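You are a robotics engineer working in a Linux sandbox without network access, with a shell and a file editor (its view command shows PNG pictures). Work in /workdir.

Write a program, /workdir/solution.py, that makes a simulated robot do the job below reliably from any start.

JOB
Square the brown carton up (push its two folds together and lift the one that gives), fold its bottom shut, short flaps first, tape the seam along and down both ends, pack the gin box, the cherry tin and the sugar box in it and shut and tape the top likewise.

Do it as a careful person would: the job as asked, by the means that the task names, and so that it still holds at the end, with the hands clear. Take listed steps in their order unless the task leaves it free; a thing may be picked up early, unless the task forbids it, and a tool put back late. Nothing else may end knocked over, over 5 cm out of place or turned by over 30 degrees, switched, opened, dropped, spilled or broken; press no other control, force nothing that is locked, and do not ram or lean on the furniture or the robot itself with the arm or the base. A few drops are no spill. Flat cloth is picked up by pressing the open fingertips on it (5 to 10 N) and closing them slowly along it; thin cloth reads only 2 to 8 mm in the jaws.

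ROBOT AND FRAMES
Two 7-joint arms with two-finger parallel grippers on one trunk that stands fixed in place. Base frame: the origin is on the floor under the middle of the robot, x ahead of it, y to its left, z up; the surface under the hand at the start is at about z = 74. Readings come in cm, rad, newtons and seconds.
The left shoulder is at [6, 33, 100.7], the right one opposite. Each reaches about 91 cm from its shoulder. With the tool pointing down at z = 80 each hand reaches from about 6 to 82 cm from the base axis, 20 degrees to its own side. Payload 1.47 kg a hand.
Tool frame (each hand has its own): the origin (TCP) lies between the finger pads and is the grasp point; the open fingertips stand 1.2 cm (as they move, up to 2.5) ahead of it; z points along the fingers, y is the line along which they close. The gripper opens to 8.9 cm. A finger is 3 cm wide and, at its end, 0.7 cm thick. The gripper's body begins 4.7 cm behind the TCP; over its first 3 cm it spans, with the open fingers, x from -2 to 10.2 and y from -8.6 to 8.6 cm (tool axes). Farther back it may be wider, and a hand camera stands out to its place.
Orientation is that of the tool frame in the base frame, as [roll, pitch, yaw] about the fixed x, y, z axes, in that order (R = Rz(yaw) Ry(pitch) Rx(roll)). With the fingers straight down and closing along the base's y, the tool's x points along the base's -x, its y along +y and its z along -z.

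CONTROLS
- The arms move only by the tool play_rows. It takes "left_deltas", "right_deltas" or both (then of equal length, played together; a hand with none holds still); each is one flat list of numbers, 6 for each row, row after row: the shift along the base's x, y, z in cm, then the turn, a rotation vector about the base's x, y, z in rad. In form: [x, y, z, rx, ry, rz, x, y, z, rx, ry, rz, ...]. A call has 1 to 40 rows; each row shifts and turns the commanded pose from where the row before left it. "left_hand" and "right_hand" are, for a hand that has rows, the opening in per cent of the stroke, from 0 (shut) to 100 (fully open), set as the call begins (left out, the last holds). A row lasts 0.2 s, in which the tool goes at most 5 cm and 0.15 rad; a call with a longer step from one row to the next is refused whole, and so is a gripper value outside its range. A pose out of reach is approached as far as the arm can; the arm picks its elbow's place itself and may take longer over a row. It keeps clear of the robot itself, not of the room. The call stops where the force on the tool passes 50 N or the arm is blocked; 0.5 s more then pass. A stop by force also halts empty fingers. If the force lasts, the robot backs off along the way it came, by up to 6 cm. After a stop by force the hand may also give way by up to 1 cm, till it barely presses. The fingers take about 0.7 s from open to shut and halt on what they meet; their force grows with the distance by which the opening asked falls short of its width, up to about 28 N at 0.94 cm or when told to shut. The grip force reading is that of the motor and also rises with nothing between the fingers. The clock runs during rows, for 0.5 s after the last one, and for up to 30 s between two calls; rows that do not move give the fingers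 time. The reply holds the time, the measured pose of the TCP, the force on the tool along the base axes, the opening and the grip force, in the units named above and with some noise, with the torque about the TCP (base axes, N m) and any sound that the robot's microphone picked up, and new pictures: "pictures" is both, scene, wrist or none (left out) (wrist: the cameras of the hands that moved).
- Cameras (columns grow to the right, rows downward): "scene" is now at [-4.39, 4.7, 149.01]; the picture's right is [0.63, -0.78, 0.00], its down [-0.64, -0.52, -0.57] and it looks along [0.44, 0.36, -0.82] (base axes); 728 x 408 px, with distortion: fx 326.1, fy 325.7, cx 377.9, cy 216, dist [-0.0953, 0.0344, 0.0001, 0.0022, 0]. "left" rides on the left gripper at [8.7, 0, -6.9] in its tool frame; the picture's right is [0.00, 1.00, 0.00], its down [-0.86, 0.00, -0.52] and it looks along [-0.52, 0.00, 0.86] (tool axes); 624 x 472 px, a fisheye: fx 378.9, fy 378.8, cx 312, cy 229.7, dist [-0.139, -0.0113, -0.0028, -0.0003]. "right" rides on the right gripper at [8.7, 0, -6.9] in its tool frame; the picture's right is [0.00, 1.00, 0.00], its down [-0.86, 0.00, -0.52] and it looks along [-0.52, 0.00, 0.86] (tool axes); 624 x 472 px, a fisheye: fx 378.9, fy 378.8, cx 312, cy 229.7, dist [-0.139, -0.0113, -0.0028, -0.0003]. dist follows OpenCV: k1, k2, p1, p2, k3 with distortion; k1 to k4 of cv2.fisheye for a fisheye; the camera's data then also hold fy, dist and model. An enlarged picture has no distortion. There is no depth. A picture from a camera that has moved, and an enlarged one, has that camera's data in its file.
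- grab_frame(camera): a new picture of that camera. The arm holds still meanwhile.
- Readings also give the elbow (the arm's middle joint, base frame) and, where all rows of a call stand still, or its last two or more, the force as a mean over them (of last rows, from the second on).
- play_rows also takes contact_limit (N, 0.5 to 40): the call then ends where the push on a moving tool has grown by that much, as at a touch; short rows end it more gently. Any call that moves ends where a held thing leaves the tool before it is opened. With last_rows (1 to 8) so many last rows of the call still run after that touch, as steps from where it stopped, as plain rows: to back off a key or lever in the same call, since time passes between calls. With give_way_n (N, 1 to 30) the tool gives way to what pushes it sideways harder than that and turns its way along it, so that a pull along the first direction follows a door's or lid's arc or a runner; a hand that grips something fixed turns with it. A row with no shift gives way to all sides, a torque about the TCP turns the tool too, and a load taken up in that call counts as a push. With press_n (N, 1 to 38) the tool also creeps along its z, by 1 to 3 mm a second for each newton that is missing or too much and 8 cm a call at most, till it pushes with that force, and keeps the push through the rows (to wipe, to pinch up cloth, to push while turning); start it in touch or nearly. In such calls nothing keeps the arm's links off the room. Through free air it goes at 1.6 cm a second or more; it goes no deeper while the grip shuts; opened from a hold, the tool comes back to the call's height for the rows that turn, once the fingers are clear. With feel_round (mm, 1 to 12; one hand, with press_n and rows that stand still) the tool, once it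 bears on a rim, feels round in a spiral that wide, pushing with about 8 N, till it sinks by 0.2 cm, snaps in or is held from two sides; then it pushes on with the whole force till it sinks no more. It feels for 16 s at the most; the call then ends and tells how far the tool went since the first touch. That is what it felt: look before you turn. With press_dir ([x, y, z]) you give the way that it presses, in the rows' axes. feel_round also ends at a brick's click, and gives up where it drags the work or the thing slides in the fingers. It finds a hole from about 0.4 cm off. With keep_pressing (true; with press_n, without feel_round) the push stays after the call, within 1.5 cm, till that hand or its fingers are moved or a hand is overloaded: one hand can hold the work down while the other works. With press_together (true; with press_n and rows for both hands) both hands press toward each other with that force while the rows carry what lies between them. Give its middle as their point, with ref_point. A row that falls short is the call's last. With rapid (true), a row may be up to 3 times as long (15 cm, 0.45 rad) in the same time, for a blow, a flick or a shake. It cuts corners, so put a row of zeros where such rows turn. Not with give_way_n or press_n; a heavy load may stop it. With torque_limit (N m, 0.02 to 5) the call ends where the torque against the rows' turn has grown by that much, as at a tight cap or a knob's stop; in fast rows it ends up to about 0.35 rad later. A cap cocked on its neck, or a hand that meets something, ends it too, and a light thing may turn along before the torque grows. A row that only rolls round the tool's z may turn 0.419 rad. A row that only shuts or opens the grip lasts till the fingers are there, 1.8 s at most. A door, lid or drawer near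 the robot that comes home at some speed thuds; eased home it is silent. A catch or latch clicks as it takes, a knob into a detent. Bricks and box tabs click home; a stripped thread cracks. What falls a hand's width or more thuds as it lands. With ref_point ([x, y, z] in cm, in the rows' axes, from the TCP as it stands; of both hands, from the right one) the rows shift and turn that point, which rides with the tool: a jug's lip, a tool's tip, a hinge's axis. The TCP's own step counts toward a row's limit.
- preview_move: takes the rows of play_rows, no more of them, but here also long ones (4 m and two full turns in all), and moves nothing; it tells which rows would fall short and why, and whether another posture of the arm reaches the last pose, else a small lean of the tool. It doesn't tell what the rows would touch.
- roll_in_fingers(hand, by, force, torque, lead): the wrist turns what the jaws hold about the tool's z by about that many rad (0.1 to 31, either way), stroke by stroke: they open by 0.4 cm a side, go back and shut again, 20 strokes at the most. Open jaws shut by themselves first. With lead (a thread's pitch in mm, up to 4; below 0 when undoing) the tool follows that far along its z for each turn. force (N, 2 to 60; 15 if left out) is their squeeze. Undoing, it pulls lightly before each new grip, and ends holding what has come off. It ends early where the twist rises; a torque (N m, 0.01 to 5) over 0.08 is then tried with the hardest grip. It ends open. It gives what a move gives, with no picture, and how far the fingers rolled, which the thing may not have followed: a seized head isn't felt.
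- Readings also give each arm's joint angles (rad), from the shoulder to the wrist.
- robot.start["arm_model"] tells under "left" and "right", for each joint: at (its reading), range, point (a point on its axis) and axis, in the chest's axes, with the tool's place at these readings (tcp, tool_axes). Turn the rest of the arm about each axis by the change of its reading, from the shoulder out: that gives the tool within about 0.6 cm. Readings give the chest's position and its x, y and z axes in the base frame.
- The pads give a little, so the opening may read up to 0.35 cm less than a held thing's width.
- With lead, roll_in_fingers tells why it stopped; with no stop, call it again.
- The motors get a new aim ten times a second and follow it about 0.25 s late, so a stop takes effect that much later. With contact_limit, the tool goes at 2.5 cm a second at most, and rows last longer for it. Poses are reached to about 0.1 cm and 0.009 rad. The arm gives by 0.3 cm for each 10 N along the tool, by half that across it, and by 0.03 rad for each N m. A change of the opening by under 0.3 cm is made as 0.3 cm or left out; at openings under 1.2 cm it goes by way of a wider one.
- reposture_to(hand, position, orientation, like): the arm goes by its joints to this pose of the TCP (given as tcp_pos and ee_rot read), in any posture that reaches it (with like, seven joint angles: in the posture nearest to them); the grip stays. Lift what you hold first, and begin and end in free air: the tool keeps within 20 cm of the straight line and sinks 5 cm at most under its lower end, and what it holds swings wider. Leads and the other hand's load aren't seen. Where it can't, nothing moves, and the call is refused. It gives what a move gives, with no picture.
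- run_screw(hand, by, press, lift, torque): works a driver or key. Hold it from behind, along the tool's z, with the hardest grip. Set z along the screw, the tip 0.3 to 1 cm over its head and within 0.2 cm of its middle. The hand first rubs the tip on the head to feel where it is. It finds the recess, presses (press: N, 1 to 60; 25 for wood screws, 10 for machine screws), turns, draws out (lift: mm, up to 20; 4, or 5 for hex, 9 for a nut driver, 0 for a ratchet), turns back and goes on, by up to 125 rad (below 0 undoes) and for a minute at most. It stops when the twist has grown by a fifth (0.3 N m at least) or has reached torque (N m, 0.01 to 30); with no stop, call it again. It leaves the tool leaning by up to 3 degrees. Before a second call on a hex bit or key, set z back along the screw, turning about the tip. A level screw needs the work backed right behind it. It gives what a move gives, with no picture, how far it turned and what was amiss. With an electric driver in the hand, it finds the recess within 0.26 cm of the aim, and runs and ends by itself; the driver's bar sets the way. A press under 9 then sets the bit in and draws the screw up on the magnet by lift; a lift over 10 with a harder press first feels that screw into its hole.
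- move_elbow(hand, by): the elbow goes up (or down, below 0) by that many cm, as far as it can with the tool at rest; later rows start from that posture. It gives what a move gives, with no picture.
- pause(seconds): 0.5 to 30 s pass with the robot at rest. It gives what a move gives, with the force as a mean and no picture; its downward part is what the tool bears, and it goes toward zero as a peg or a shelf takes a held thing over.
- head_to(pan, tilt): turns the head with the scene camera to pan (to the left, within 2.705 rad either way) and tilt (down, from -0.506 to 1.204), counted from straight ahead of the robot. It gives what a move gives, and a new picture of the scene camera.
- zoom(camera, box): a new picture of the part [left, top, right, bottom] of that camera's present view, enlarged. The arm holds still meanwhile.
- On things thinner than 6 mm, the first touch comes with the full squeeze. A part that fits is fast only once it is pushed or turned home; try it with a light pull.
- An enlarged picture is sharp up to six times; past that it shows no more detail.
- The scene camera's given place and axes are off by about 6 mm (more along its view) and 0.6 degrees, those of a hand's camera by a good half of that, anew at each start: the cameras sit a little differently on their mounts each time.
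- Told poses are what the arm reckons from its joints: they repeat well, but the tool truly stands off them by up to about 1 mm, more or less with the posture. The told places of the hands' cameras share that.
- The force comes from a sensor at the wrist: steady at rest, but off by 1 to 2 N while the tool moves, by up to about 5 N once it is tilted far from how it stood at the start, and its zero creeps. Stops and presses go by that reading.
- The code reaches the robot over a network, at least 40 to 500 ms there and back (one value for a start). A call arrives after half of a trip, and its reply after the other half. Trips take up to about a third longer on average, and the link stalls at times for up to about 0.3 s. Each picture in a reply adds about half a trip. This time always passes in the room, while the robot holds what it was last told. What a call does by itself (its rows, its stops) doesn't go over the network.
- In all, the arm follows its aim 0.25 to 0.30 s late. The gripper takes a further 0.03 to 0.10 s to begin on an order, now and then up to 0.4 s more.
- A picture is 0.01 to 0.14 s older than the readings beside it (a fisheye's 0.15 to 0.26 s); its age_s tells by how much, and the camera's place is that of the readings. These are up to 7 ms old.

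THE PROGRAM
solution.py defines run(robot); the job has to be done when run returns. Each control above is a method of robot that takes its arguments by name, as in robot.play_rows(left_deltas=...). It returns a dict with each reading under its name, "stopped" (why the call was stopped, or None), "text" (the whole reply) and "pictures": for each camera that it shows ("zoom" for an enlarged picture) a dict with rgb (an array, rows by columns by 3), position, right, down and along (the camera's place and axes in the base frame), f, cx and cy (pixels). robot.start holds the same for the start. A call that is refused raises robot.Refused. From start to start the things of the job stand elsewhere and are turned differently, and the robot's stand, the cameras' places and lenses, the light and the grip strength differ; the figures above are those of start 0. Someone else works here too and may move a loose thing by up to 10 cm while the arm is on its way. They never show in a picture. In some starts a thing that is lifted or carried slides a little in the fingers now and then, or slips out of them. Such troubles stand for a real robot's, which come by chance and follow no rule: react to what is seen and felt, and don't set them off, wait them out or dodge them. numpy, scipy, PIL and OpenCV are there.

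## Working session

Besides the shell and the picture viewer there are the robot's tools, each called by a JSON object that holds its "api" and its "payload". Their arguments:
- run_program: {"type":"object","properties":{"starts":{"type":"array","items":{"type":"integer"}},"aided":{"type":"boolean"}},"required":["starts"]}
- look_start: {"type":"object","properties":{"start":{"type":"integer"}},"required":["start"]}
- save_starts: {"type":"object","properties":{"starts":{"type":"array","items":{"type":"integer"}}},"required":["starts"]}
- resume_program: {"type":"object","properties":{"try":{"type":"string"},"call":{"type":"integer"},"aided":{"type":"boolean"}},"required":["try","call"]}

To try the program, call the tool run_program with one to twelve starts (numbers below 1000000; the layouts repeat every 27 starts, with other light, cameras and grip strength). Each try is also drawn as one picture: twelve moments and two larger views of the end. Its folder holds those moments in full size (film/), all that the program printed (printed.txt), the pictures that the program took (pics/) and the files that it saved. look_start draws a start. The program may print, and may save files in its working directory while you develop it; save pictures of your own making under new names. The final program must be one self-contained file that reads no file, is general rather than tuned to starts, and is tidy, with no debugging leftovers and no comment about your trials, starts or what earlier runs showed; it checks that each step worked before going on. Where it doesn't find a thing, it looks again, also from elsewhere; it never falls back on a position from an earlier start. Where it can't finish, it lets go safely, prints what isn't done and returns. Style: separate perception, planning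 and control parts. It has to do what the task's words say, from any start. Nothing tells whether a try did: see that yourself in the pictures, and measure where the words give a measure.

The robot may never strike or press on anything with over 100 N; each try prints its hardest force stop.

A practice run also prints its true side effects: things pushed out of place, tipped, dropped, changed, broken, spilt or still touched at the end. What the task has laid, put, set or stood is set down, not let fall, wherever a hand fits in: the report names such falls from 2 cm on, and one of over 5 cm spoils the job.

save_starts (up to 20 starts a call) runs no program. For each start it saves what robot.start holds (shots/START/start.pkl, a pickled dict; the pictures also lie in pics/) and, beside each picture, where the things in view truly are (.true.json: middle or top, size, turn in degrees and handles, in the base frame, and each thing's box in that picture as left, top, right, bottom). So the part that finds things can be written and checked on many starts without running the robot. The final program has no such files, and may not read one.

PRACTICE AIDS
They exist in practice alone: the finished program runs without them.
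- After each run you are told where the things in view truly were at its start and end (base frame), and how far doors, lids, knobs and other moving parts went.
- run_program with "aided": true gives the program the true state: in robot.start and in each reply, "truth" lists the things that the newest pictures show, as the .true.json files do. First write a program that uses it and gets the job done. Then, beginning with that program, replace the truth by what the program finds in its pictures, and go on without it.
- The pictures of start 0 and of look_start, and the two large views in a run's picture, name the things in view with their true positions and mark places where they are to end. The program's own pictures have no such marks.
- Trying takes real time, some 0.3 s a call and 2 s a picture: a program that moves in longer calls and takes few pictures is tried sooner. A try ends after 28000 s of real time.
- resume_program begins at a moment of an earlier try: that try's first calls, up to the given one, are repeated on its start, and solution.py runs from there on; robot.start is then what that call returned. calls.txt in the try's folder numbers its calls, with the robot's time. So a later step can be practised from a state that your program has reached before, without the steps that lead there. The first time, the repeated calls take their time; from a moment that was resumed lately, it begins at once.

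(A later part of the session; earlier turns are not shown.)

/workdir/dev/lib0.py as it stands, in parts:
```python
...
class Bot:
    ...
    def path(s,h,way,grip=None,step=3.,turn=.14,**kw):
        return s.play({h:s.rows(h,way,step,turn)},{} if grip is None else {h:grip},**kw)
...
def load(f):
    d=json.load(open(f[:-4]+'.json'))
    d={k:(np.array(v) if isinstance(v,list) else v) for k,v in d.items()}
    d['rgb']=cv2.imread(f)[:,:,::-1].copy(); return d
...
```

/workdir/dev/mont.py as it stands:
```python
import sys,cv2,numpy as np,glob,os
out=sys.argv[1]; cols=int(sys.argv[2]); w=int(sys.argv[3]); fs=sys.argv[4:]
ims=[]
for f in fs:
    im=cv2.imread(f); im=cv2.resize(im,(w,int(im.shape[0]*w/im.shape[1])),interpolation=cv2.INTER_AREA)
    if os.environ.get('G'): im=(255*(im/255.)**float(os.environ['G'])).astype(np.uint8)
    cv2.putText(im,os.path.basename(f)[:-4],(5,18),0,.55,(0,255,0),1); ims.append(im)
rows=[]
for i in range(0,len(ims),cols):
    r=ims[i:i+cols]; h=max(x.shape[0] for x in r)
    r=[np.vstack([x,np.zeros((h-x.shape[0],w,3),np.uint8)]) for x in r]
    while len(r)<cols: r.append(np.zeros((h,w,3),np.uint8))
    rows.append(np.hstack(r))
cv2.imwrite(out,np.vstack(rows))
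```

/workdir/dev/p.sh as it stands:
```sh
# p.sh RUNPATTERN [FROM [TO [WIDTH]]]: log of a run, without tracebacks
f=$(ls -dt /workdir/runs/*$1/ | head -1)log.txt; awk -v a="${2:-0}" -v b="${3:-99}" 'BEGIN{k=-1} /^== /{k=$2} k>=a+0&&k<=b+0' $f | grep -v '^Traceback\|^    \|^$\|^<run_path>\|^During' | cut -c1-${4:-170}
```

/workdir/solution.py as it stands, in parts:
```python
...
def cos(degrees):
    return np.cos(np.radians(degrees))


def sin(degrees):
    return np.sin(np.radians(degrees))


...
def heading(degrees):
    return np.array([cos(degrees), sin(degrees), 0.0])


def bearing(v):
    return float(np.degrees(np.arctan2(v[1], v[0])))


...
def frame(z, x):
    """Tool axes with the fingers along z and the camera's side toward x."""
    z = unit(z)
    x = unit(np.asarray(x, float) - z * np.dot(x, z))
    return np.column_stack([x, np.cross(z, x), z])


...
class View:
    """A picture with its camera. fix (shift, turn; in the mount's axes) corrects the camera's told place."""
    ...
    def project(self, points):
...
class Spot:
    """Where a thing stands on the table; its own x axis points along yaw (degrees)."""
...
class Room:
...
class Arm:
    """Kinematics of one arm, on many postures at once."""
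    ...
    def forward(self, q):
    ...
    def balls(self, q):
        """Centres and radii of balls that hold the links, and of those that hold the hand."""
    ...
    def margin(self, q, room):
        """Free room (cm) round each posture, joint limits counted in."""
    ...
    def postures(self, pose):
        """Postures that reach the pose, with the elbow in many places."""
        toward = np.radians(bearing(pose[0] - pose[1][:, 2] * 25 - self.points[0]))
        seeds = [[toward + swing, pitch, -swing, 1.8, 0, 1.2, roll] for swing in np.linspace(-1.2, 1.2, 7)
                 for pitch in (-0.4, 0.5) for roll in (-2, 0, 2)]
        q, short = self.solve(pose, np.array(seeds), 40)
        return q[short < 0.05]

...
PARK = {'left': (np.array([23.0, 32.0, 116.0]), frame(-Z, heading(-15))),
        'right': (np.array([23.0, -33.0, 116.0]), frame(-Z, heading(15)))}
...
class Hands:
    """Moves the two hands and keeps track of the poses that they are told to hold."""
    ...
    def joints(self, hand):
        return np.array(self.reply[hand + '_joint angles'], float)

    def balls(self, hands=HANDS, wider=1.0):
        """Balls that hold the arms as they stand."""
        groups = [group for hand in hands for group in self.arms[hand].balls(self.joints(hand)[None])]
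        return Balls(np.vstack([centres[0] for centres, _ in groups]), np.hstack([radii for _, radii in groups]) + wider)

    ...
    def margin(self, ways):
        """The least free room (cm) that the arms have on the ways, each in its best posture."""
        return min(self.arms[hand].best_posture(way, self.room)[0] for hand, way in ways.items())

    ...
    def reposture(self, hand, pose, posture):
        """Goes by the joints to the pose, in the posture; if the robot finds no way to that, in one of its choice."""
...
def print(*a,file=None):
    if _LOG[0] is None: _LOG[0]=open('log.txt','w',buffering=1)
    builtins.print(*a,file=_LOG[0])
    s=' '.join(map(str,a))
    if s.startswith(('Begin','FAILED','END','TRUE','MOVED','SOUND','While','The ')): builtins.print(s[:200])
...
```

```bash
cd /workdir; sh dev/p.sh 052_start19 10 20 200 | grep -v "^  roll" | cut -c1-175 | head -150
```

```text
== 10 pack gin box call 317 t 489.3
carton (52.6 4.3 -0.4) -> (52.7 4.3 -0.5) q0.95 h0.00 k1.00 
grasp gin box (75.3 27.7 -1.9)
sight gin box (75.3 27.7 -1.9) (75.1 27.6 -2.1) 0.92
picked t 510.1 | l [58.62, 25.73, 100.55] F[0.3, 0.5, -1.7] w5.5 | r [23.01, -32.98, 115.98] F[0.2, 0.6, -0.1] w4.96
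  in hand [ 0.08  0.03 -0.08] yaw 0.06 tilt 0
choose [7.81]
carton (52.7 4.3 -0.5) -> (52.9 4.4 -0.6) q0.92 h0.10 k1.00 err -0.08 0.06 z79.2 yaw 0.6
  in hand [ 0.04 -0.02  0.02] yaw -0.41 tilt 0
STOP stopped in row 8 (left hand): the force on the tool changed by as much as was asked; the commanded pose now lies on the row's line, as far along as the tool got
at t 521.2 | l [52.88, 6.13, 78.19] F[0.0, 0.5, -1.3] w5.5 | r [23.0, -32.98, 115.98] F[0.1, 0.4, 0.0] w4.96
down t 521.2 | l [52.88, 6.13, 78.19] F[0.0, 0.5, -1.3] w5.5 | r [23.0, -32.98, 115.98] F[0.1, 0.4, 0.0] w4.96
seen 0.74
   gin box [0.88 0.7  2.4 ] -48.42 0
   sugar box [-2.96 23.76  1.7 ] 70.58 0
   cherry tin [10.28 29.79  2.  ] -11.42 0
== 11 pack cherry tin call 336 t 526.0
carton (52.9 4.4 -0.6) -> (52.8 4.2 -0.0) q0.88 h0.00 k1.00 
grasp cherry tin (63.4 33.9 -70.0)
sight cherry tin (63.4 33.9 6.4) (63.5 34.0 4.6) 0.97
picked t 541.0 | l [60.1, 31.4, 100.85] F[0.7, 0.9, -0.4] w5.57 | r [23.01, -32.98, 115.98] F[0.3, 0.5, -0.1] w4.96
  in hand [-0.18  0.05 -0.03] yaw 59.3 tilt 0
choose [7.94]
carton (52.8 4.2 -0.0) -> (52.9 4.0 -1.8) q0.89 h0.03 k1.00 err -0.20 -0.23 z79.2 yaw -0.6
  in hand [-0.1   0.04  0.  ] yaw 59.21 tilt 1
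down t 552.5 | l [60.22, 5.73, 78.09] F[-0.8, 0.9, 2.1] w5.57 | r [22.99, -32.98, 115.99] F[0.1, 0.3, 0.1] w4.96
seen 0.92
   gin box [0.86 1.1  2.4 ] -47.19 0
   sugar box [-3.47 24.08  1.7 ] 71.81 0
   cherry tin [7.83 2.32 2.7 ] -85.19 0
== 12 pack sugar box call 354 t 557.3
carton (52.9 4.0 -1.8) -> (52.8 4.2 -0.7) q0.85 h0.00 k1.00 
grasp sugar box (50.2 28.1 -110.4)
sight sugar box (50.2 28.1 69.6) (50.2 28.1 69.7) 0.84
STOP stopped in row 6 (left hand): the held thing left the tool; the commanded pose is now the measured one
at t 570.9 | l [49.63, 25.88, 92.02] F[0.1, 0.7, 0.5] w0.0 | r [23.01, -32.97, 115.98] F[0.3, 0.6, 0.0] w4.96
Beginning a step anew: a move did not get to its end: stopped in row 6 (left hand): the held thing left the tool; the commanded pose is now the measured one.
  File "solution.py", line 1873, in pick
  File "solution.py", line 1205, in move
TROUBLE t 570.9 | l [49.63, 25.88, 92.02] F[0.1, 0.7, 0.5] w0.0 | r [23.01, -32.97, 115.98] F[0.3, 0.6, 0.0] w4.96
  # TROUBLE bB=90 bW=92 fB=90 lB=90 lW=88 rW=88 | ([53.2, -3.9, 79.2], 179.0, 90)
carton (52.8 4.2 -0.7) -> (52.7 4.2 -0.1) q0.85 h0.00 k1.00 
grasp sugar box (50.2 28.1 -110.3)
sight sugar box (50.2 28.1 -110.3) (50.3 28.1 -110.0) 0.86
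picked t 591.1 | l [49.72, 24.85, 100.72] F[0.4, 0.4, -0.8] w4.99 | r [23.01, -32.98, 115.98] F[0.3, 0.4, -0.1] w4.96
  in hand [ 0.04  0.07 -0.02] yaw 0.18 tilt 0
choose [7.41]
carton (52.7 4.2 -0.1) -> (53.0 4.4 0.3) q0.77 h0.19 k1.00 err -0.14 0.13 z79.2 yaw 1.4
  in hand [ 0.19  0.04 -0.04] yaw 0.31 tilt 1
STOP stopped in row 8 (left hand): the force on the tool changed by as much as was asked; the commanded pose now lies on the row's line, as far along as the tool got
at t 605.6 | l [47.47, 2.85, 77.91] F[0.0, 0.1, 0.9] w4.99 | r [23.0, -32.98, 115.98] F[0.0, 0.5, -0.1] w4.96
down t 605.6 | l [47.47, 2.85, 77.91] F[0.0, 0.1, 0.9] w4.99 | r [23.0, -32.98, 115.98] F[0.0, 0.5, -0.1] w4.96
seen 0.95
   gin box [0.84 0.71 2.4 ] -49.27 0
   sugar box [-6.47 -2.45  2.5 ] 45.73 0
   cherry tin [7.85 1.68 2.7 ] -87.27 0
== 13 turn_for_folding call 385 t 610.4
choose [7.09]
carton (53.0 4.4 -89.7) -> (52.9 3.8 -92.6) q0.96 h0.33 k0.99 err -0.16 -0.46 z79.2 yaw -1.4
turned t 629.2 | l [23.02, 31.98, 116.03] F[0.1, 0.3, 0.6] w5.63 | r [52.06, -11.98, 92.03] F[0.7, -1.0, -1.1] w0.35
carton (52.0 0.2 0.0) -> (52.7 -0.2 -2.0) q0.92 h0.01 k0.97 err 0.20 -0.41 z79.2 yaw 0.3
== 14 fold_short_flaps call 395 t 632.1
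choose [5.92]
carton (52.7 -0.2 -2.0) -> (52.7 -0.2 -1.9) q0.91 h0.00 k1.00 err 0.20 -0.36 z79.2 yaw 0.4
bent t 648.2 | l [53.04, 7.67, 84.54] F[-0.2, -0.1, 5.3] w0.0 | r [52.57, -8.0, 84.5] F[-0.1, 1.4, 5.6] w0.0
  #  bB=90 bW=92 fB=90 lB=90 lT=121 lW=88 rB=90 rT=127 rW=88 | ([60.7, 0.1, 79.2], -92.0, 90)
== 15 turn_for_taping call 404 t 655.5
choose [3.85]
choose [7.36]
carton (52.7 -0.2 -91.9) -> (52.7 -0.2 -92.4) q0.94 h0.12 k1.00 err 0.25 -0.35 z79.2 yaw -0.3
turned t 674.7 | l [23.02, 32.0, 115.98] F[0.1, 0.5, 0.6] w0.0 | r [53.97, -4.74, 92.49] F[0.5, -1.1, -1.5] w0.35
carton (54.5 3.5 -4.2) -> (53.5 3.3 -3.0) q0.90 h0.01 k0.98 err -0.62 -0.12 z79.2 yaw 0.8
== 16 fold_long_flap right call 415 t 677.5
carton (53.5 3.3 -3.0) -> (53.4 3.4 -3.2) q0.89 h0.00 k1.00 
choose [5.99]
carton (53.4 3.4 -3.2) -> (54.0 2.9 -5.8) q0.93 h0.06 k0.98 err -0.12 -0.48 z79.2 yaw -2.1
pinned t 690.7 | l [54.25, 5.26, 84.79] F[0.8, 0.7, 2.9] w8.93 | r [45.65, -5.12, 98.71] F[-0.2, 0.2, 0.1] w3.01
bent t 702.7 | l [54.23, 5.25, 84.86] F[-0.5, -0.6, 2.2] w8.9 | r [46.4, 2.16, 87.54] F[-0.3, 0.8, 5.0] w0.0
  #  bB=90 bT=87 bW=92 fB=90 lB=90 lT=95 lW=88 rB=90 rT=96 rW=88 | ([54.5, 11.6, 79.2], -4.0, 90)
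== 17 fold_long_flap left call 436 t 709.7
carton (54.0 2.9 -5.8) -> (53.5 3.2 -2.7) q0.93 h0.00 k0.96 
choose [5.99]
carton (53.5 3.2 -2.7) -> (53.8 3.5 -3.1) q0.94 h0.01 k0.99 err -0.36 0.10 z79.2 yaw 0.7
bent t 729.4 | l [46.54, 5.39, 87.61] F[1.6, -1.1, 5.7] w0.0 | r [23.05, -32.96, 116.0] F[0.3, 0.4, 0.3] w0.0
  #  bB=90 bT=47 bW=91 fB=90 fT=86 lB=90 lT=90 lW=89 rB=90 rT=89 rW=89 | ([54.7, 11.2, 79.2], -3.0, 90)
== 18 tape call 451 t 734.9
carton (53.8 3.5 -3.1) -> (53.7 3.0 -3.5) q0.93 h0.00 k0.97 
sight tape gun (57.6 -21.2 5.1) (57.5 -21.3 5.1) 0.94
weights [-0.6 -0.2 -4.7] [-0.7  0.4 -4.2] [ 2.2  -0.63 -1.72  1.63  0.07  0.97  1.85]
  slip h [ 0.05  0.04 -0.06] about v -1.1 about w -0.1
choose [5.18]
carton (53.7 3.0 -3.5) -> (54.6 3.2 -2.7) q0.96 h0.34 k0.98 err 0.28 0.16 z79.2 yaw 0.6
held t 783.3 | l [43.27, 3.55, 87.1] F[-2.5, 0.9, 11.4] w4.03 | r [63.23, -12.01, 110.7] F[-0.7, 0.3, -4.3] w2.21
  #  bB=90 bT=89 bW=91 fB=90 fT=90 lB=90 lT=90 lW=89 rB=90 rT=90 | ([54.7, 11.2, 79.2], -3.0, 90)
Beginning a step anew: there was nothing to press on.
  File "solution.py", line 1756, in tape
  File "solution.py", line 1233, in press
TROUBLE t 806.9 | l [52.85, 9.88, 86.81] F[-3.3, 1.3, 7.7] w0.0 | r [59.56, 3.27, 105.07] F[0.1, 0.5, 3.0] w2.21
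  # TROUBLE bB=90 bT=90 bW=91 fB=90 fT=90 lB=90 lT=90 lW=89 rB=90 rT=90 | ([54.7, 11.2, 79.2], -3.0, 90)
  slip h [ 0.16  0.11 -0.06] about v -0.5 about w -0.4
laid t 832.9 | l [23.02, 31.99, 116.01] F[-0.1, 0.3, 0.3] w1.98 | r [61.87, -20.83, 76.89] F[-0.9, -0.1, -1.2] w2.21
carton (53.7 3.0 -3.5) -> (54.2 3.0 -3.5) q0.96 h0.00 k1.00 
sight tape gun (57.5 -21.3 5.1) (57.7 -21.2 5.4) 0.95
weights [-0.5  0.  -4.7] [-0.5  0.3 -4.2] [ 2.21 -0.65 -1.72  1.61  0.04  0.98  1.87]
  slip h [ 0.09  0.1  -0.12] about v -0.5 about w -0.4
choose [5.13]
carton (54.2 3.0 -3.5) -> (54.6 3.1 -3.0) q0.95 h0.29 k1.00 err 0.27 0.06 z79.2 yaw 0.3
held t 882.4 | l [43.82, 3.53, 87.1] F[-3.9, 2.6, 12.3] w4.06 | r [63.6, -12.16, 110.7] F[-0.4, 0.6, -4.3] w2.21
  #  bB=90 bT=90 bW=91 fB=90 fT=90 lB=90 lT=90 lW=89 rB=90 rT=90 | ([54.7, 11.2, 79.2], -3.0, 90)
aside t 906.3 | l [53.31, 9.86, 86.81] F[-4.5, 1.1, 10.1] w0.0 | r [59.73, 3.14, 105.08] F[0.1, 0.5, 3.1] w2.21
  #  bB=90 bT=90 bW=91 fB=90 fT=90 lB=90 lT=90 lW=89 rT=90 rW=89 | ([54.7, 11.2, 79.2], -3.0, 90)
  slip h [ 0.08 -0.02 -0.1 ] about v -0.8 about w 0.3
  slip h [ 0.07  0.07 -0.14] about v -1.2 about w -0.3
carton (54.2 3.0 -3.5) -> (54.4 2.9 -3.7) q0.96 h0.00 k1.00 err -0.14 -0.07 z79.2 yaw -0.4
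tape contrast [0.34 0.33 0.34 0.34 0.35 0.35 0.36 0.35 0.36 0.36 0.36 0.37]
tape contrast [0.38 0.37 0.37 0.37]
== 19 return_gun call 592 t 935.6
  slip h [ 0.15  0.1  -0.05] about v -1.3 about w -0.4
laid t 953.3 | l [23.01, 32.0, 116.01] F[0.0, 0.3, 0.7] w0.0 | r [62.05, -20.47, 76.83] F[-0.4, -0.3, 0.0] w2.21
sight tape gun (57.7 -21.2 5.4) (58.0 -20.7 5.3) 0.95
== 20 park call 607 t 957.1
END after 20 park call 608 real 1449
```

```bash
cd /workdir; sh dev/p.sh 052_start22 0 20 200 | grep -v "^  roll" | grep -n -B6 -A12 "Beginning" | cut -c1-190 | head -90; sh dev/p.sh 052_start8 0 20 200 | grep -v "^  roll" | grep -B3 -A4 "Beginning\|refused" | cut -c1-190
```

```text
91-drag t 408.9 | l [62.92, 27.83, 80.63] F[1.8, 0.1, 4.8] w0.0 | r [22.98, -33.05, 116.01] F[0.2, 0.5, 0.3] w4.97
92-grasp gin box None
93-drag gin box (82.1 39.3 -31.7) (74.8 36.8 -31.7)
94-choose [-20.52   1.57   1.65   1.19]
95-STOP stopped in row 9 (left hand): the arm was blocked; the commanded pose is now the measured one
96-at t 415.4 | l [75.77, 39.26, 91.63] F[-0.2, -0.3, 0.4] w8.89 | r [22.97, -33.07, 116.0] F[0.4, 0.3, 0.3] w4.97
97:Beginning a step anew: a move did not get to its end: stopped in row 9 (left hand): the arm was blocked; the commanded pose is now the measured one.
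98-  File "solution.py", line 1837, in drag
99-  File "solution.py", line 1205, in move
100-TROUBLE t 415.4 | l [75.77, 39.26, 91.63] F[-0.2, -0.3, 0.4] w8.89 | r [22.97, -33.07, 116.0] F[0.4, 0.3, 0.3] w4.97
101-  # TROUBLE bB=90 bW=92 lB=90 lW=88 | ([52.9, -3.4, 79.2], 178.0, 90)
102-carton (52.5 4.7 -1.1) -> (52.6 4.7 -0.9) q0.92 h0.00 k1.00 
103-grasp gin box None
104-drag gin box (82.1 39.3 -31.7) (74.8 36.8 -31.7)
105-choose [-20.52   1.57   1.65   1.19]
106-sight gin box (82.1 39.3 -31.7) (81.6 39.1 -32.5) 0.89
107-drag t 438.6 | l [77.43, 39.18, 79.79] F[1.9, 0.2, 4.1] w0.0 | r [22.98, -33.05, 116.01] F[-0.5, 0.3, 0.0] w4.97
108-drag t 441.9 | l [74.06, 37.99, 79.78] F[2.8, -0.1, 5.7] w0.0 | r [22.98, -33.05, 116.01] F[-0.2, 0.5, 0.2] w4.97
109-grasp gin box (74.8 36.8 -31.7)
--
188-carton (53.7 3.5 -3.6) -> (38.6 3.5 5.1) q0.79 h0.03 k0.82 err -15.43 -0.14 z79.2 yaw 8.4
189-choose [4.7]
190-carton (38.6 3.5 5.1) -> (32.0 -2.7 9.0) q0.00 h0.45 k0.30 err -22.08 -6.33 z79.2 yaw 12.3
191-carton (38.6 3.5 5.1) -> (53.7 3.5 -3.4) q0.95 h0.00 k0.81 err -0.39 -0.10 z79.2 yaw -0.1
192-choose [5.08]
193-carton (53.7 3.5 -3.4) -> (38.6 3.4 5.2) q0.80 h0.03 k0.81 err -15.41 -0.16 z79.2 yaw 8.5
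194:Beginning a step anew: the carton does not stay in its place.
195-  File "solution.py", line 1735, in tape
196-  File "solution.py", line 1369, in approach
197-TROUBLE t 727.2 | l [43.34, 4.03, 95.96] F[-0.9, -0.7, -0.4] w0.0 | r [63.15, -11.58, 110.7] F[0.6, -0.8, -4.7] w2.2
198-  # TROUBLE bB=90 bT=46 bW=91 fB=90 fT=48 lB=90 lT=88 lW=89 rT=88 rW=89 | ([54.4, 11.8, 79.2], -3.0, 90)
199-  slip h [ 0.12  0.12 -0.05] about v -0.4 about w -0.5
200-laid t 754.5 | l [23.0, 31.96, 115.96] F[-1.2, -0.3, -0.3] w2.02 | r [68.13, -28.74, 76.82] F[-0.3, -1.7, -1.4] w2.2
201-carton (38.6 3.4 5.2) -> (53.8 3.5 -3.4) q0.95 h0.00 k0.78 
202-sight tape gun (63.9 -29.8 14.3) (64.0 -29.9 14.4) 0.95
203-weights [ 0.7 -2.  -5.4] [ 0.4 -0.7 -4.6] [ 0.14  0.23 -0.04  1.57  0.83  1.21  1.43]
204-  slip h [-0.03 -0.   -0.14] about v -0.8 about w -0.1
205-choose [5.09]
206-carton (53.8 3.5 -3.4) -> (38.7 3.3 6.8) q0.78 h0.03 k0.82 err -15.36 -0.33 z79.2 yaw 10.1
207-choose [3.93]
208-carton (38.7 3.3 6.8) -> (32.0 -3.5 9.0) q0.00 h0.47 k0.33 err -22.07 -7.12 z79.2 yaw 12.3
209-carton (38.7 3.3 6.8) -> (53.6 3.5 -3.2) q0.95 h0.00 k0.80 err -0.43 -0.11 z79.2 yaw 0.1
210-choose [5.08]
211-carton (53.6 3.5 -3.2) -> (38.6 3.4 6.0) q0.80 h0.03 k0.80 err -15.44 -0.25 z79.2 yaw 9.3
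212:Beginning a step anew: the carton does not stay in its place.
213-  File "solution.py", line 1735, in tape
214-  File "solution.py", line 1369, in approach
215-TROUBLE t 804.4 | l [43.31, 3.98, 95.92] F[-1.1, -0.6, 0.1] w2.02 | r [63.29, -11.63, 110.7] F[0.3, -0.7, -4.8] w2.2
216-  # TROUBLE bB=90 bT=46 bW=91 fB=90 fT=48 lB=90 lT=88 lW=89 rT=88 rW=89 | ([54.4, 11.8, 79.2], -3.0, 90)
217-  slip h [ 0.09  0.07 -0.08] about v -0.4 about w 0.0
218-laid t 830.7 | l [22.98, 31.98, 115.99] F[-0.7, -0.3, -0.1] w2.02 | r [68.41, -28.88, 76.88] F[-0.1, -2.2, -2.8] w2.2
219-carton (38.6 3.4 6.0) -> (53.7 3.5 -3.5) q0.95 h0.00 k0.77 
220-sight tape gun (64.0 -29.9 14.4) (64.2 -30.1 14.4) 0.95
221-weights [ 0.9 -2.  -5.7] [ 0.5 -0.6 -5. ] [ 0.13  0.22 -0.02  1.58  0.82  1.2   1.44]
222-  slip h [ 0.08  0.   -0.14] about v -0.6 about w -0.1
223-choose [5.09]
224-carton (53.7 3.5 -3.5) -> (38.8 3.5 5.1) q0.81 h0.03 k0.81 err -15.29 -0.14 z79.2 yaw 8.4
225-choose [4.67]
226-carton (38.8 3.5 5.1) -> (31.8 -2.9 11.6) q0.00 h0.43 k0.29 err -22.20 -6.53 z79.2 yaw 14.9
227-carton (38.8 3.5 5.1) -> (53.7 3.5 -3.4) q0.95 h0.00 k0.81 err -0.39 -0.11 z79.2 yaw -0.1
228-choose [5.08]
229-carton (53.7 3.5 -3.4) -> (38.6 3.3 6.6) q0.78 h0.03 k0.82 err -15.45 -0.31 z79.2 yaw 9.9
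230:Beginning a step anew: the carton does not stay in its place.
231-  File "solution.py", line 1735, in tape
232-  File "solution.py", line 1369, in approach
233-TROUBLE t 879.3 | l [43.36, 4.12, 95.98] F[-0.6, -0.2, -0.5] w2.02 | r [63.14, -11.51, 110.69] F[0.3, -0.7, -5.0] w2.2
234-  # TROUBLE bB=90 bT=46 bW=91 fB=90 fT=48 lB=90 lT=88 lW=89 rT=88 rW=89 | ([54.4, 11.8, 79.2], -3.0, 90)
235-  slip h [ 0.16  0.13 -0.13] about v -0.4 about w -0.0
236-laid t 904.5 | l [23.04, 32.02, 115.99] F[-1.0, 0.1, -0.6] w2.02 | r [68.32, -28.85, 76.82] F[0.9, -1.5, -1.2] w2.2
237-carton (38.6 3.3 6.6) -> (53.7 3.5 -3.5) q0.95 h0.00 k0.77 
238-sight tape gun (64.2 -30.1 14.4) (64.2 -30.0 14.6) 0.95
239-weights [ 0.5 -1.7 -5.9] [ 0.5 -1.2 -4.7] [ 0.12  0.23 -0.02  1.57  0.82  1.21  1.43]
240-  slip h [-0.01 -0.01 -0.18] about v -0.5 about w 0.0
241-choose [5.09]
242-carton (53.7 3.5 -3.5) -> (38.6 3.4 5.9) q0.79 h0.03 k0.81 err -15.40 -0.20 z79.2 yaw 9.2
  #  bB=90 bW=92 fB=87 lB=90 lW=88 rB=90 rW=88 | ([55.9, -8.5, 87.1], -18.0, 90)
== 6 tape call 103 t 207.9
carton (58.4 -0.7 -15.2) -> (58.3 -0.8 -15.9) q0.96 h0.00 k1.00 
The posture was refused right [ 0.04 -0.94 -0.01  2.18 -0.01  1.9  -0.24] [-0.08  0.26  0.16  2.18 -1.9   0.21  2.05]
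sight tape gun (58.1 -25.0 -9.2) (57.9 -24.9 -9.3) 0.94
weights [ 0.3 -0.1 -3.7] [ 0.1 -0.2 -3.7] [ 2.31 -0.23 -2.14  1.52  0.53  1.12  1.77]
  slip h [ 0.05 -0.06 -0.03] about v -1.3 about w -0.0
choose [5.65]
--
  #  bB=90 bT=46 bW=91 fB=90 fT=88 lB=90 lT=90 lW=89 rB=90 rT=90 rW=89 | ([59.8, 7.4, 79.2], -9.0, 90)
== 18 tape call 351 t 676.2
carton (58.1 -0.5 -8.7) -> (58.1 -0.7 -9.4) q0.95 h0.00 k0.99 
The posture was refused right [ 1.3  -1.17 -0.36  2.13 -0.39  2.13  0.67] [ 0.34  0.27 -0.27  2.16 -1.9   0.13  2.13]
sight tape gun (58.1 -24.9 -9.9) (58.1 -24.9 -9.9) 0.94
weights [ 0.3 -0.1 -3.8] [ 0.3  0.  -4. ] [ 2.51 -0.34 -2.34  1.56  0.56  1.07  1.58]
  slip h [ 0.09 -0.01 -0.08] about v -0.7 about w 0.3
choose [5.6]
carton (58.1 -0.7 -9.4) -> (58.7 -0.6 -8.5) q0.98 h0.27 k0.99 err 0.05 0.11 z79.2 yaw 0.8
held t 730.0 | l [47.84, 0.87, 87.15] F[-1.3, 0.9, 10.6] w4.03 | r [65.96, -16.82, 110.74] F[0.0, 0.4, -3.7] w2.21
  #  bB=90 bT=90 bW=91 fB=90 fT=90 lB=90 lT=90 lW=89 rB=90 rT=90 | ([59.8, 7.4, 79.2], -9.0, 90)
Beginning a step anew: there was nothing to press on.
  File "solution.py", line 1756, in tape
  File "solution.py", line 1233, in press
TROUBLE t 760.9 | l [57.91, 6.26, 86.83] F[-3.0, 2.2, 8.4] w0.0 | r [63.98, -1.39, 105.08] F[0.9, -0.1, 3.5] w2.21
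  # TROUBLE bB=90 bT=90 bW=91 fB=90 fT=90 lB=90 lT=90 lW=89 rB=90 rT=90 | ([59.8, 7.4, 79.2], -9.0, 90)
```

```bash
cd /workdir; ls runs/052_start22/pics | tail -30 | tr '\n' ' '; ls runs/052_start22/
```

```text
529_right.json 529_right.png 531_zoom.json 531_zoom.png 533_zoom.json 533_zoom.png 535_zoom.json 535_zoom.png 537_zoom.json 537_zoom.png 538_scene.json 538_scene.png 546_right.json 546_right.png 558_zoom.json 558_zoom.png 561_right.json 561_right.png 578_right.json 578_right.png 580_zoom.json 580_zoom.png 582_zoom.json 582_zoom.png 584_zoom.json 584_zoom.png 586_zoom.json 586_zoom.png 587_scene.json 587_scene.png calls.txt
ck0.pkl
ck1.pkl
ck10.pkl
ck11.pkl
ck12.pkl
ck13.pkl
ck14.pkl
ck15.pkl
ck16.pkl
ck17.pkl
ck2.pkl
ck3.pkl
ck4.pkl
ck5.pkl
ck6.pkl
ck7.pkl
ck8.pkl
ck9.pkl
film
film.png
log.txt
pics
printed.txt
solution.py
```

```bash
cd /workdir; python3 dev/mont.py pics/a.png 3 420 runs/052_start22/pics/580_zoom.png runs/052_start22/pics/586_zoom.png runs/052_start22/pics/587_scene.png; sh dev/p.sh 052_start22 10 10 200 | head -20
```

```text
== 10 pack gin box call 216 t 383.1
carton (52.5 4.7 -1.2) -> (52.5 4.7 -1.1) q0.92 h0.00 k1.00 
grasp gin box None
drag cherry tin (69.5 29.5 6.0) (62.8 26.8 6.0)
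choose [6.11]
sight cherry tin (69.5 29.5 6.0) (69.2 29.2 7.5) 0.95
drag t 405.8 | l [66.13, 29.13, 80.63] F[1.3, 0.0, 3.5] w0.0 | r [22.98, -33.04, 116.01] F[0.3, 0.3, 0.4] w4.97
drag t 408.9 | l [62.92, 27.83, 80.63] F[1.8, 0.1, 4.8] w0.0 | r [22.98, -33.05, 116.01] F[0.2, 0.5, 0.3] w4.97
grasp gin box None
drag gin box (82.1 39.3 -31.7) (74.8 36.8 -31.7)
choose [-20.52   1.57   1.65   1.19]
STOP stopped in row 9 (left hand): the arm was blocked; the commanded pose is now the measured one
at t 415.4 | l [75.77, 39.26, 91.63] F[-0.2, -0.3, 0.4] w8.89 | r [22.97, -33.07, 116.0] F[0.4, 0.3, 0.3] w4.97
Beginning a step anew: a move did not get to its end: stopped in row 9 (left hand): the arm was blocked; the commanded pose is now the measured one.
  File "solution.py", line 1837, in drag
  File "solution.py", line 1205, in move
TROUBLE t 415.4 | l [75.77, 39.26, 91.63] F[-0.2, -0.3, 0.4] w8.89 | r [22.97, -33.07, 116.0] F[0.4, 0.3, 0.3] w4.97
  # TROUBLE bB=90 bW=92 lB=90 lW=88 | ([52.9, -3.4, 79.2], 178.0, 90)
carton (52.5 4.7 -1.1) -> (52.6 4.7 -0.9) q0.92 h0.00 k1.00 
grasp gin box None
```

View /workdir/pics/a.png

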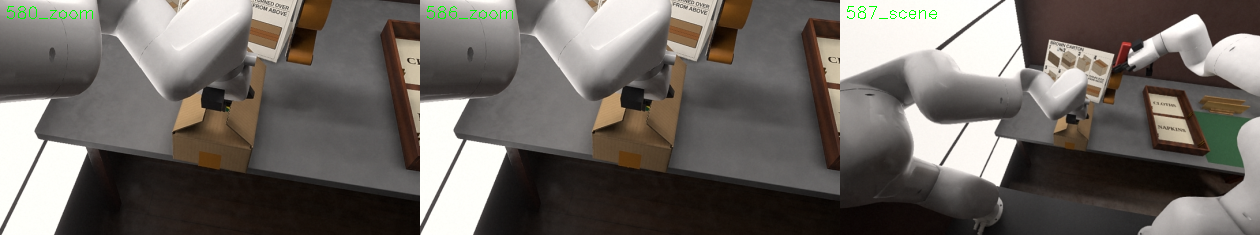

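```bash
cd /workdir; awk '$0 ~ /^ *2[2-4][0-9]/' runs/052_start22/calls.txt | cut -c1-260 | head -30; ls runs/052_start22/film
```

```text
220 395.1 s reposture_to
221 397.1 s play_rows
222 397.3 s grab_frame
223 399.1 s play_rows
224 400.9 s play_rows
225 401.8 s play_rows
226 402.7 s play_rows
227 403.6 s play_rows
228 404.5 s play_rows
229 405.8 s play_rows
230 406.7 s play_rows
231 407.6 s play_rows
232 408.9 s play_rows
233 411.0 s play_rows
234 413.1 s reposture_to
235 415.4 s play_rows
236 415.5 s grab_frame
237 416.5 s play_rows
238 420.2 s play_rows
239 422.7 s reposture_to
240 422.9 s zoom
241 426.2 s reposture_to
242 428.8 s play_rows
243 429.0 s grab_frame
244 430.8 s play_rows
245 432.6 s play_rows
246 433.5 s play_rows
247 434.4 s play_rows
248 435.3 s play_rows
249 436.2 s play_rows
00_0s.png
01_39s.png
02_75s.png
03_115s.png
04_183s.png
05_266s.png
06_372s.png
07_488s.png
08_590s.png
09_712s.png
10_848s.png
11_956s.png
```

```bash
cd /workdir; cp solution.py /tmp/sol_keep.py; cat >> solution.py <<'E'
def run(robot):
    s=robot.start
    import builtins
    builtins.print(s['text'][:900])
    a=Arm(s,'left') if 'arm_model' in s else None
    r=robot.head_to(pan=1.0,tilt=0.6)
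    robot.grab_frame(camera='left')
E
```

```text
(no output)
```

{"api": "resume_program", "payload": {"try": "052_start22", "call": 235, "aided": true}}

```text
start 22: the program ran to its end; ended at 413 s after 2 calls; force stops 0; side effects: none; picture: runs/053_start22/film.png
truly, at the start (base frame, cm): gin box middle [81.8, 39.1, 75.7], turned 148.0 degrees; brown carton inside top [60.3, 8.8, 82.3], turned -113.0 degrees; cherry tin middle [69.3, 29.3, 76.0], turned -41.0 degrees; sugar box middle [57.8, 37.4, 75.7], turned 75.0 degrees; brown carton back bottom flap middle [49.9, -4.2, 75.1], turned to 0.0 degrees (shut 90.0, open 0.0); brown carton right bottom flap middle [48.7, -8.1, 74.5], turned to -0.0 degrees (shut 90.0, open 0.0); brown carton back wall middle [58.3, -7.7, 75.1], turned to 178.0 degrees (shut 90.0, open 0.0); brown carton front bottom flap middle [56.0, 10.5, 74.2], turned to 0.0 degrees (shut 90.0, open 0.0); brown carton left bottom flap middle [57.9, 14.1, 74.8], turned to 0.0 degrees (shut 90.0, open 0.0); brown carton back top flap middle [66.8, -11.2, 75.1], turned to 0.0 degrees (shut 90.0, open 0.0); brown carton left wall middle [66.0, 10.8, 74.8], turned to 2.0 degrees (shut 90.0, open 0.0); brown carton front top flap middle [72.9, 3.6, 74.2], turned to 0.0 degrees (shut 90.0, open 0.0); brown carton left top flap middle [74.1, 7.4, 74.8], turned to 0.0 degrees (shut 90.0, open 0.0); red tape gun middle [72.5, -25.6, 76.9], turned 15.0 degrees
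truly, at the end (base frame, cm): brown carton middle [52.9, -3.4, 79.2], turned 178.0 degrees; gin box middle [81.8, 39.1, 75.7], turned 148.0 degrees; cherry tin middle [63.0, 26.8, 76.0], turned -41.0 degrees; sugar box middle [57.8, 37.4, 75.7], turned 75.0 degrees; brown carton back top flap middle [52.8, 12.9, 88.4], turned to 0.5 degrees (shut 90.0, open 0.0); leaflet middle [92.3, 8.8, 87.3], turned -105.0 degrees; brown carton left top flap middle [65.0, 4.4, 88.0], turned to 0.0 degrees (shut 90.0, open 0.0); brown carton back wall middle [52.8, 12.9, 79.2], turned to 92.4 degrees (shut 90.0, open 0.0); brown carton left wall middle [65.0, 4.4, 79.2], turned to 87.6 degrees (shut 90.0, open 0.0); brown carton left bottom flap middle [60.9, 4.3, 74.6], turned to 89.9 degrees (shut 90.0, open 0.0); brown carton back bottom flap middle [52.6, 8.9, 74.2], turned to 90.1 degrees (shut 90.0, open 0.0)
truly, parts that move: brown carton back bottom flap turns from 90 (shut) to 0 (open) degrees: 0 at the start, 0 to 90.3 on the way, 90.1 at the end; brown carton right bottom flap turns from 90 (shut) to 0 (open) degrees: -0 at the start, -0 to 149.7 on the way, 89.9 at the end; brown carton back wall turns from 90 (shut) to 0 (open) degrees: 178 at the start, 45 to 178 on the way, 92.4 at the end; brown carton front bottom flap turns from 90 (shut) to 0 (open) degrees: 0 at the start, -0.2 to 90.3 on the way, 90.2 at the end; brown carton left bottom flap turns from 90 (shut) to 0 (open) degrees: 0 at the start, 0 to 151.3 on the way, 89.9 at the end; brown carton back top flap turns from 90 (shut) to 0 (open) degrees: 0 at the start, 0 to 1.1 on the way, 0.5 at the end; brown carton left wall turns from 90 (shut) to 0 (open) degrees: 2 at the start, 2 to 135 on the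 way, 87.6 at the end; brown carton front top flap turns from 90 (shut) to 0 (open) degrees: 0 at the start, 0 to 1.6 on the way, 1.2 at the end
time_s: 410.4
left_tcp_pos: [75.12, 39.23, 91.74]
left_ee_rot: [-2.548, 0.118, -1.499]
left_wrist_force: [-0.3, -0.4, 0.5]
left_ft_torque: [0.04, -0.01, 0.03]
left_gripper_width: 8.89
left_gripper_force: 0.0
left_joint angles: [-0.052, 0.482, -0.04, 1.789, -0.265, 0.281, -1.386]
left_elbow: [24.21, 34.18, 124.2]
right_tcp_pos: [23.0, -32.95, 116.0]
right_ee_rot: [3.142, -0.001, 0.263]
right_wrist_force: [0.0, 0.1, 0.3]
right_ft_torque: [0.0, 0.0, -0.01]
right_gripper_width: 4.97
right_gripper_force: 0.1
right_joint angles: [-0.471, -0.972, 0.175, 2.173, 0.154, 1.927, -0.581]
right_elbow: [-12.51, -22.49, 121.51]
left joints allow a turn about the tool's z of: [2.094, -5.411]
the left forearm leant on something, up to 22 N
chest position: [0.02, -0.03, 100.7]
chest axes: [[1.0, 0.0, 0.0], [0.0, 1.0, 0.0001], [0.0, -0.0001, 1.0]]
head pan, tilt: [0.201, 0.901]
stops so far: 1
stopped in ro
```

```bash
cd /workdir; cp /tmp/sol_keep.py solution.py; ls runs/053_start22/pics | tail; python3 dev/mont.py pics/a.png 2 620 $(ls runs/053_start22/pics/*.png | tail -2); sh dev/p.sh 052_start22 0 0 | grep room; cat runs/053_start22/printed.txt | tail -3
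```

```text
277_scene.json
277_scene.png
278_left.json
278_left.png
room 42.75 46.75 (84.0 11.2 -15.0) fix [ 0.11  0.08 -0.31  0.    0.    0.01] [ 0.25  0.3   0.16 -0.    0.    0.  ] [-0.07  0.07  0.01 -0.   -0.   -0.  ]
head pan, tilt: [0.201, 0.901]
stops so far: 1
stopped in ro
```

View /workdir/pics/a.png

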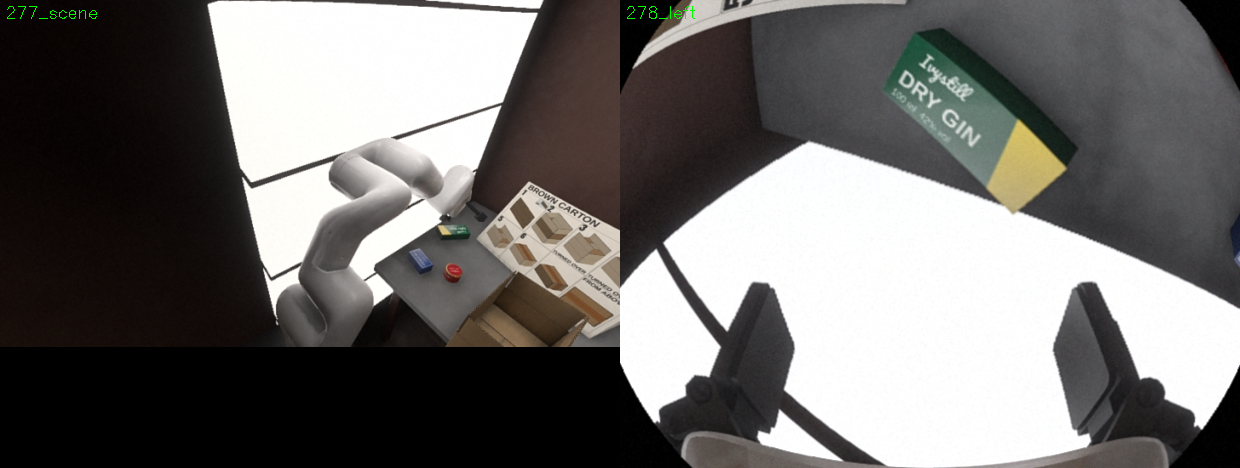

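```bash
cd /workdir; cat > /tmp/t.py <<'E'
import sys,pickle,json
sys.path.insert(0,'/workdir')
from solution import *
import builtins; print=builtins.print
st=pickle.load(open('/workdir/shots/22/start.pkl','rb')); a=Arm(st,'left')
q=np.array([[-0.052, 0.482, -0.04, 1.789, -0.265, 0.281, -1.386]])
p,tool,points,axes=a.forward(q); print(p,'\n',points[0],'\n',axes[0])
(l,r),(h,hr)=a.balls(q)
for c,rr in zip(l[0],r): print(c,rr,'ymax',c[1]+rr)
for c,rr in zip(h[0],hr): print(c,rr,'ymax',c[1]+rr)
print(a.margin(q,Room(42.75,46.75,Spot(84,11.2,-15))))
print(pickle.load(open('/workdir/dev/rooms.pkl','rb'))[22])
import cv2
j=json.load(open('/workdir/runs/053_start22/pics/277_scene.json')); print(j)
E
python3 /tmp/t.py
```

```text
[[75.18 39.11 91.81]] 
 [[  6.01  32.97 100.7 ]
 [  6.01  32.97 100.7 ]
 [ 19.57  33.68 126.66]
 [ 24.19  34.13 124.23]
 [ 55.24  37.17 108.11]
 [ 55.24  37.17 108.11]
 [ 66.9   37.06 104.12]] 
 [[ 0.    0.   -1.  ]
 [-0.05  1.    0.  ]
 [-0.46 -0.02 -0.89]
 [-0.09  1.    0.02]
 [-0.76 -0.08  0.64]
 [ 0.08  0.97  0.22]
 [-0.55 -0.14  0.82]]
[ 24.54  30.15 124.16] 7.0 ymax 37.14909946521212
[ 23.84  38.12 124.31] 7.0 ymax 45.11688145614494
[ 19.57  33.68 126.66] 7.0 ymax 40.676885843879134
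[ 12.79  33.32 113.68] 8.0 ymax 41.32464292193957
[ 54.94  33.77 107.34] 5.5 ymax 39.26960779105597
[ 55.53  40.58 108.87] 5.5 ymax 46.07584622828545
[ 29.18  34.47 130.16] 6.5 ymax 40.96736181528731
[ 35.69  35.14 124.65] 6.5 ymax 41.64370311388316
[ 42.21  35.82 119.13] 6.5 ymax 42.32004441247901
[ 48.72  36.5  113.62] 6.5 ymax 42.99638571107486
[ 63.02  36.1  109.89] 5.0 ymax 41.09613854671107
[ 60.26  35.41 114.  ] 5.0 ymax 40.411646596636835
[72.69 39.13 90.14] 2.5 ymax 41.6303839581946
[77.67 39.09 93.48] 2.5 ymax 41.58542229588079
[67.3  38.33 93.68] 3.2 ymax 41.52772764406961
[76.43 38.25 99.8 ] 3.2 ymax 41.445297929827625
[71.63 29.66 96.97] 3.2 ymax 32.861432769626624
[ 66.13  39.89 105.31] 5.0 ymax 44.88919915702358
[ 68.55  37.47 101.67] 5.0 ymax 42.46512244685954
[1.67]
(42.25, 47.25, (np.float64(83.625), np.float64(11.875), -14))
{'position': [-5.14, 7.81, 152.13], 'right': [0.8413, -0.5406, -0.0002], 'down': [-0.3064, -0.4765, -0.8241], 'along': [0.4454, 0.6934, -0.5665], 'f': 293.2, 'cx': 377.9, 'cy': 216.0, 'fy': 292.8, 'dist': [-0.0953, 0.0344, 0.0001, 0.0022, 0], 'model': 'radial', 'age_s': 0.04}
```

```bash
cd /workdir; cat > /tmp/ov.py <<'E'
import sys,pickle,json
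sys.path.insert(0,'/workdir')
from solution import *
import builtins; print=builtins.print
from PIL import Image
def overlay(start,png,qs,crop,scale=3):
    st=pickle.load(open(f'/workdir/shots/{start}/start.pkl','rb'))
    j=json.load(open(png.replace('.png','.json'))); j['rgb']=np.array(Image.open(png).convert('RGB')); v=View(j)
    im=cv2.resize(j['rgb'],None,fx=scale,fy=scale,interpolation=cv2.INTER_CUBIC)
    for hand,q in qs.items():
        a=Arm(st,hand)
        for cs,rs in a.balls(np.array([q])):
            for c,r in zip(cs[0],rs):
                F=frame(c-v.place,Z); ring=c+r*np.array([F[:,0]*cos(t)+F[:,1]*sin(t) for t in range(0,360,10)])
                cv2.polylines(im,[((v.project(ring)+.5)*scale).astype(np.int32)],True,(255,0,0),1)
    l,t,r,b=[c*scale for c in crop]; return im[t:b,l:r]
if __name__=='__main__':
    Image.fromarray(overlay(22,'/workdir/runs/053_start22/pics/277_scene.png',dict(left=[-0.052, 0.482, -0.04, 1.789, -0.265, 0.281, -1.386]),(300,130,620,400))).save('/workdir/pics/a.png')
E
python3 /tmp/ov.py
```

```text
(no output)
```

View /workdir/pics/a.png

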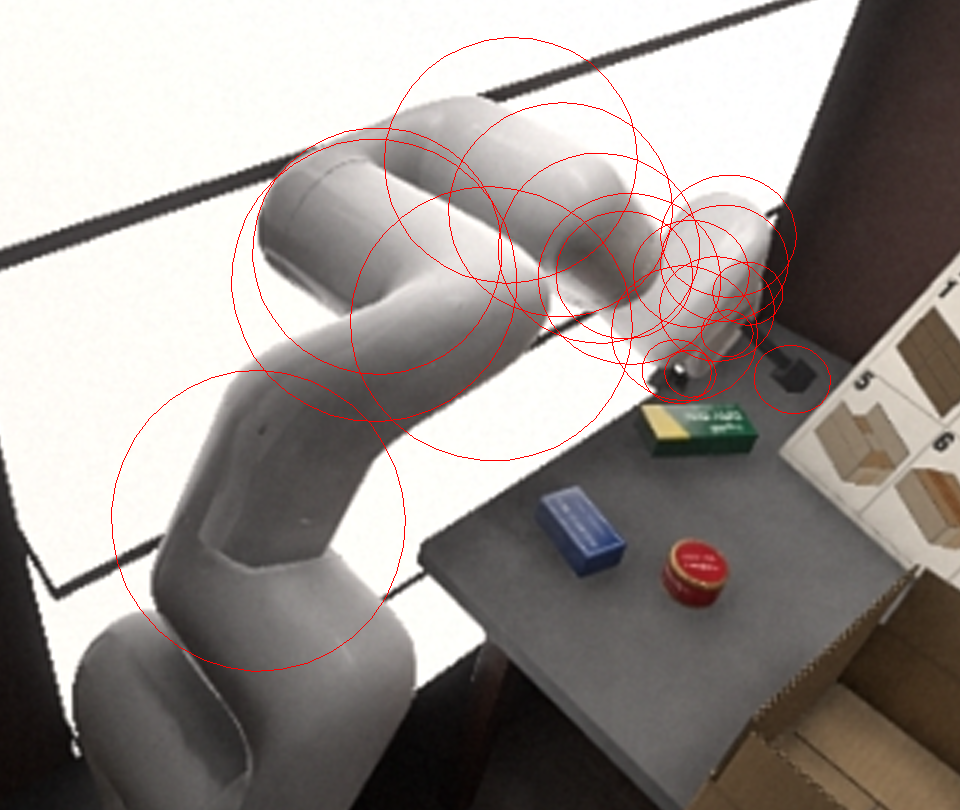

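```bash
cd /workdir; cp /tmp/sol_keep.py solution.py; cat >> solution.py <<'E'
def run(robot):
    import builtins
    h=Hands(robot); out={}
    r=robot.head_to(pan=-1.25,tilt=0.6); cam=np.array(r['pictures']['scene']['position'])
    b=bearing(np.array([6,-33,0])-cam); builtins.print(cam,b)
    h.reposture('right',PARK['right'],np.array([0,-.9,0,2.2,0,1.9,0.]))
    for k,(rad,z,pitch) in enumerate(((70,112,35),(45,108,0))):
        pose=(np.array([6,-33,z])+heading(b)*rad,frame(heading(b)*sin(pitch)-Z*cos(pitch),heading(b)))
        q=h.arms['right'].postures(pose); q=q[np.argmin(np.abs(q[:,2])+np.abs(q[:,4]))]
        h.reposture('right',pose,q); builtins.print(h.joints('right').tolist())
        r=robot.head_to(pan=np.radians(b),tilt=0.55)
        z=robot.zoom(camera='scene',box=[230,20,530,400])
E
```

```text
(no output)
```

{"api": "run_program", "payload": {"starts": [22], "aided": true}}

```text
start 22: the program ran to its end; ended at 13 s after 8 calls; force stops 0; side effects: none; picture: runs/054_start22/film.png
truly, at the start (base frame, cm): gin box middle [81.8, 39.1, 75.7], turned 148.0 degrees; brown carton inside top [60.3, 8.8, 82.3], turned -113.0 degrees; cherry tin middle [69.3, 29.3, 76.0], turned -41.0 degrees; sugar box middle [57.8, 37.4, 75.7], turned 75.0 degrees; brown carton back bottom flap middle [49.9, -4.2, 75.1], turned to 0.0 degrees (shut 90.0, open 0.0); brown carton right bottom flap middle [48.7, -8.1, 74.5], turned to -0.0 degrees (shut 90.0, open 0.0); brown carton back wall middle [58.3, -7.7, 75.1], turned to 178.0 degrees (shut 90.0, open 0.0); brown carton front bottom flap middle [56.0, 10.5, 74.2], turned to 0.0 degrees (shut 90.0, open 0.0); brown carton left bottom flap middle [57.9, 14.1, 74.8], turned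 to 0.0 degrees (shut 90.0, open 0.0); brown carton back top flap middle [66.8, -11.2, 75.1], turned to 0.0 degrees (shut 90.0, open 0.0); brown carton left wall middle [66.0, 10.8, 74.8], turned to 2.0 degrees (shut 90.0, open 0.0); brown carton front top flap middle [72.9, 3.6, 74.2], turned to 0.0 degrees (shut 90.0, open 0.0); brown carton left top flap middle [74.1, 7.4, 74.8], turned to 0.0 degrees (shut 90.0, open 0.0); red tape gun middle [72.5, -25.6, 76.9], turned 15.0 degrees
truly, at the end (base frame, cm): gin box middle [81.8, 39.1, 75.7], turned 148.0 degrees; brown carton inside top [60.3, 8.8, 82.3], turned -113.0 degrees; cherry tin middle [69.3, 29.3, 76.0], turned -41.0 degrees; sugar box middle [57.8, 37.4, 75.7], turned 75.0 degrees; brown carton left bottom flap middle [57.9, 14.1, 74.8], turned to 0.0 degrees (shut 90.0, open 0.0); brown carton front bottom flap middle [56.0, 10.5, 74.2], turned to 0.0 degrees (shut 90.0, open 0.0); brown carton left wall middle [66.0, 10.8, 74.8], turned to 2.0 degrees (shut 90.0, open 0.0); brown carton back bottom flap middle [49.9, -4.2, 75.1], turned to 0.0 degrees (shut 90.0, open 0.0); brown carton left top flap middle [74.1, 7.4, 74.8], turned to 0.0 degrees (shut 90.0, open 0.0)
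truly, parts that move: brown carton back bottom flap turns from 90 (shut) to 0 (open) degrees: 0 at the start, 0 to 0 on the way, 0 at the end; brown carton right bottom flap turns from 90 (shut) to 0 (open) degrees: -0 at the start, -0 to -0 on the way, -0 at the end; brown carton back wall turns from 90 (shut) to 0 (open) degrees: 178 at the start, 178 to 178 on the way, 178 at the end; brown carton front bottom flap turns from 90 (shut) to 0 (open) degrees: 0 at the start, 0 to 0 on the way, 0 at the end; brown carton left bottom flap turns from 90 (shut) to 0 (open) degrees: 0 at the start, 0 to 0 on the way, 0 at the end; brown carton back top flap turns from 90 (shut) to 0 (open) degrees: 0 at the start, 0 to 0 on the way, 0 at the end; brown carton left wall turns from 90 (shut) to 0 (open) degrees: 2 at the start, 2 to 2 on the way, 2 at the end; brown carton front top flap turns from 90 (shut) to 0 (open) degrees: 0 at the start, 0 to 0 on the way, 0 at the end
[ -7.24  -8.85 152.15] -61.26667727844909
[-1.059, 0.337, -0.014, 1.419, 0.003, 0.78, -0.003]
[-1.023, -0.103, -0.044, 1.831, -0.005, 1.408, 0.003]
```

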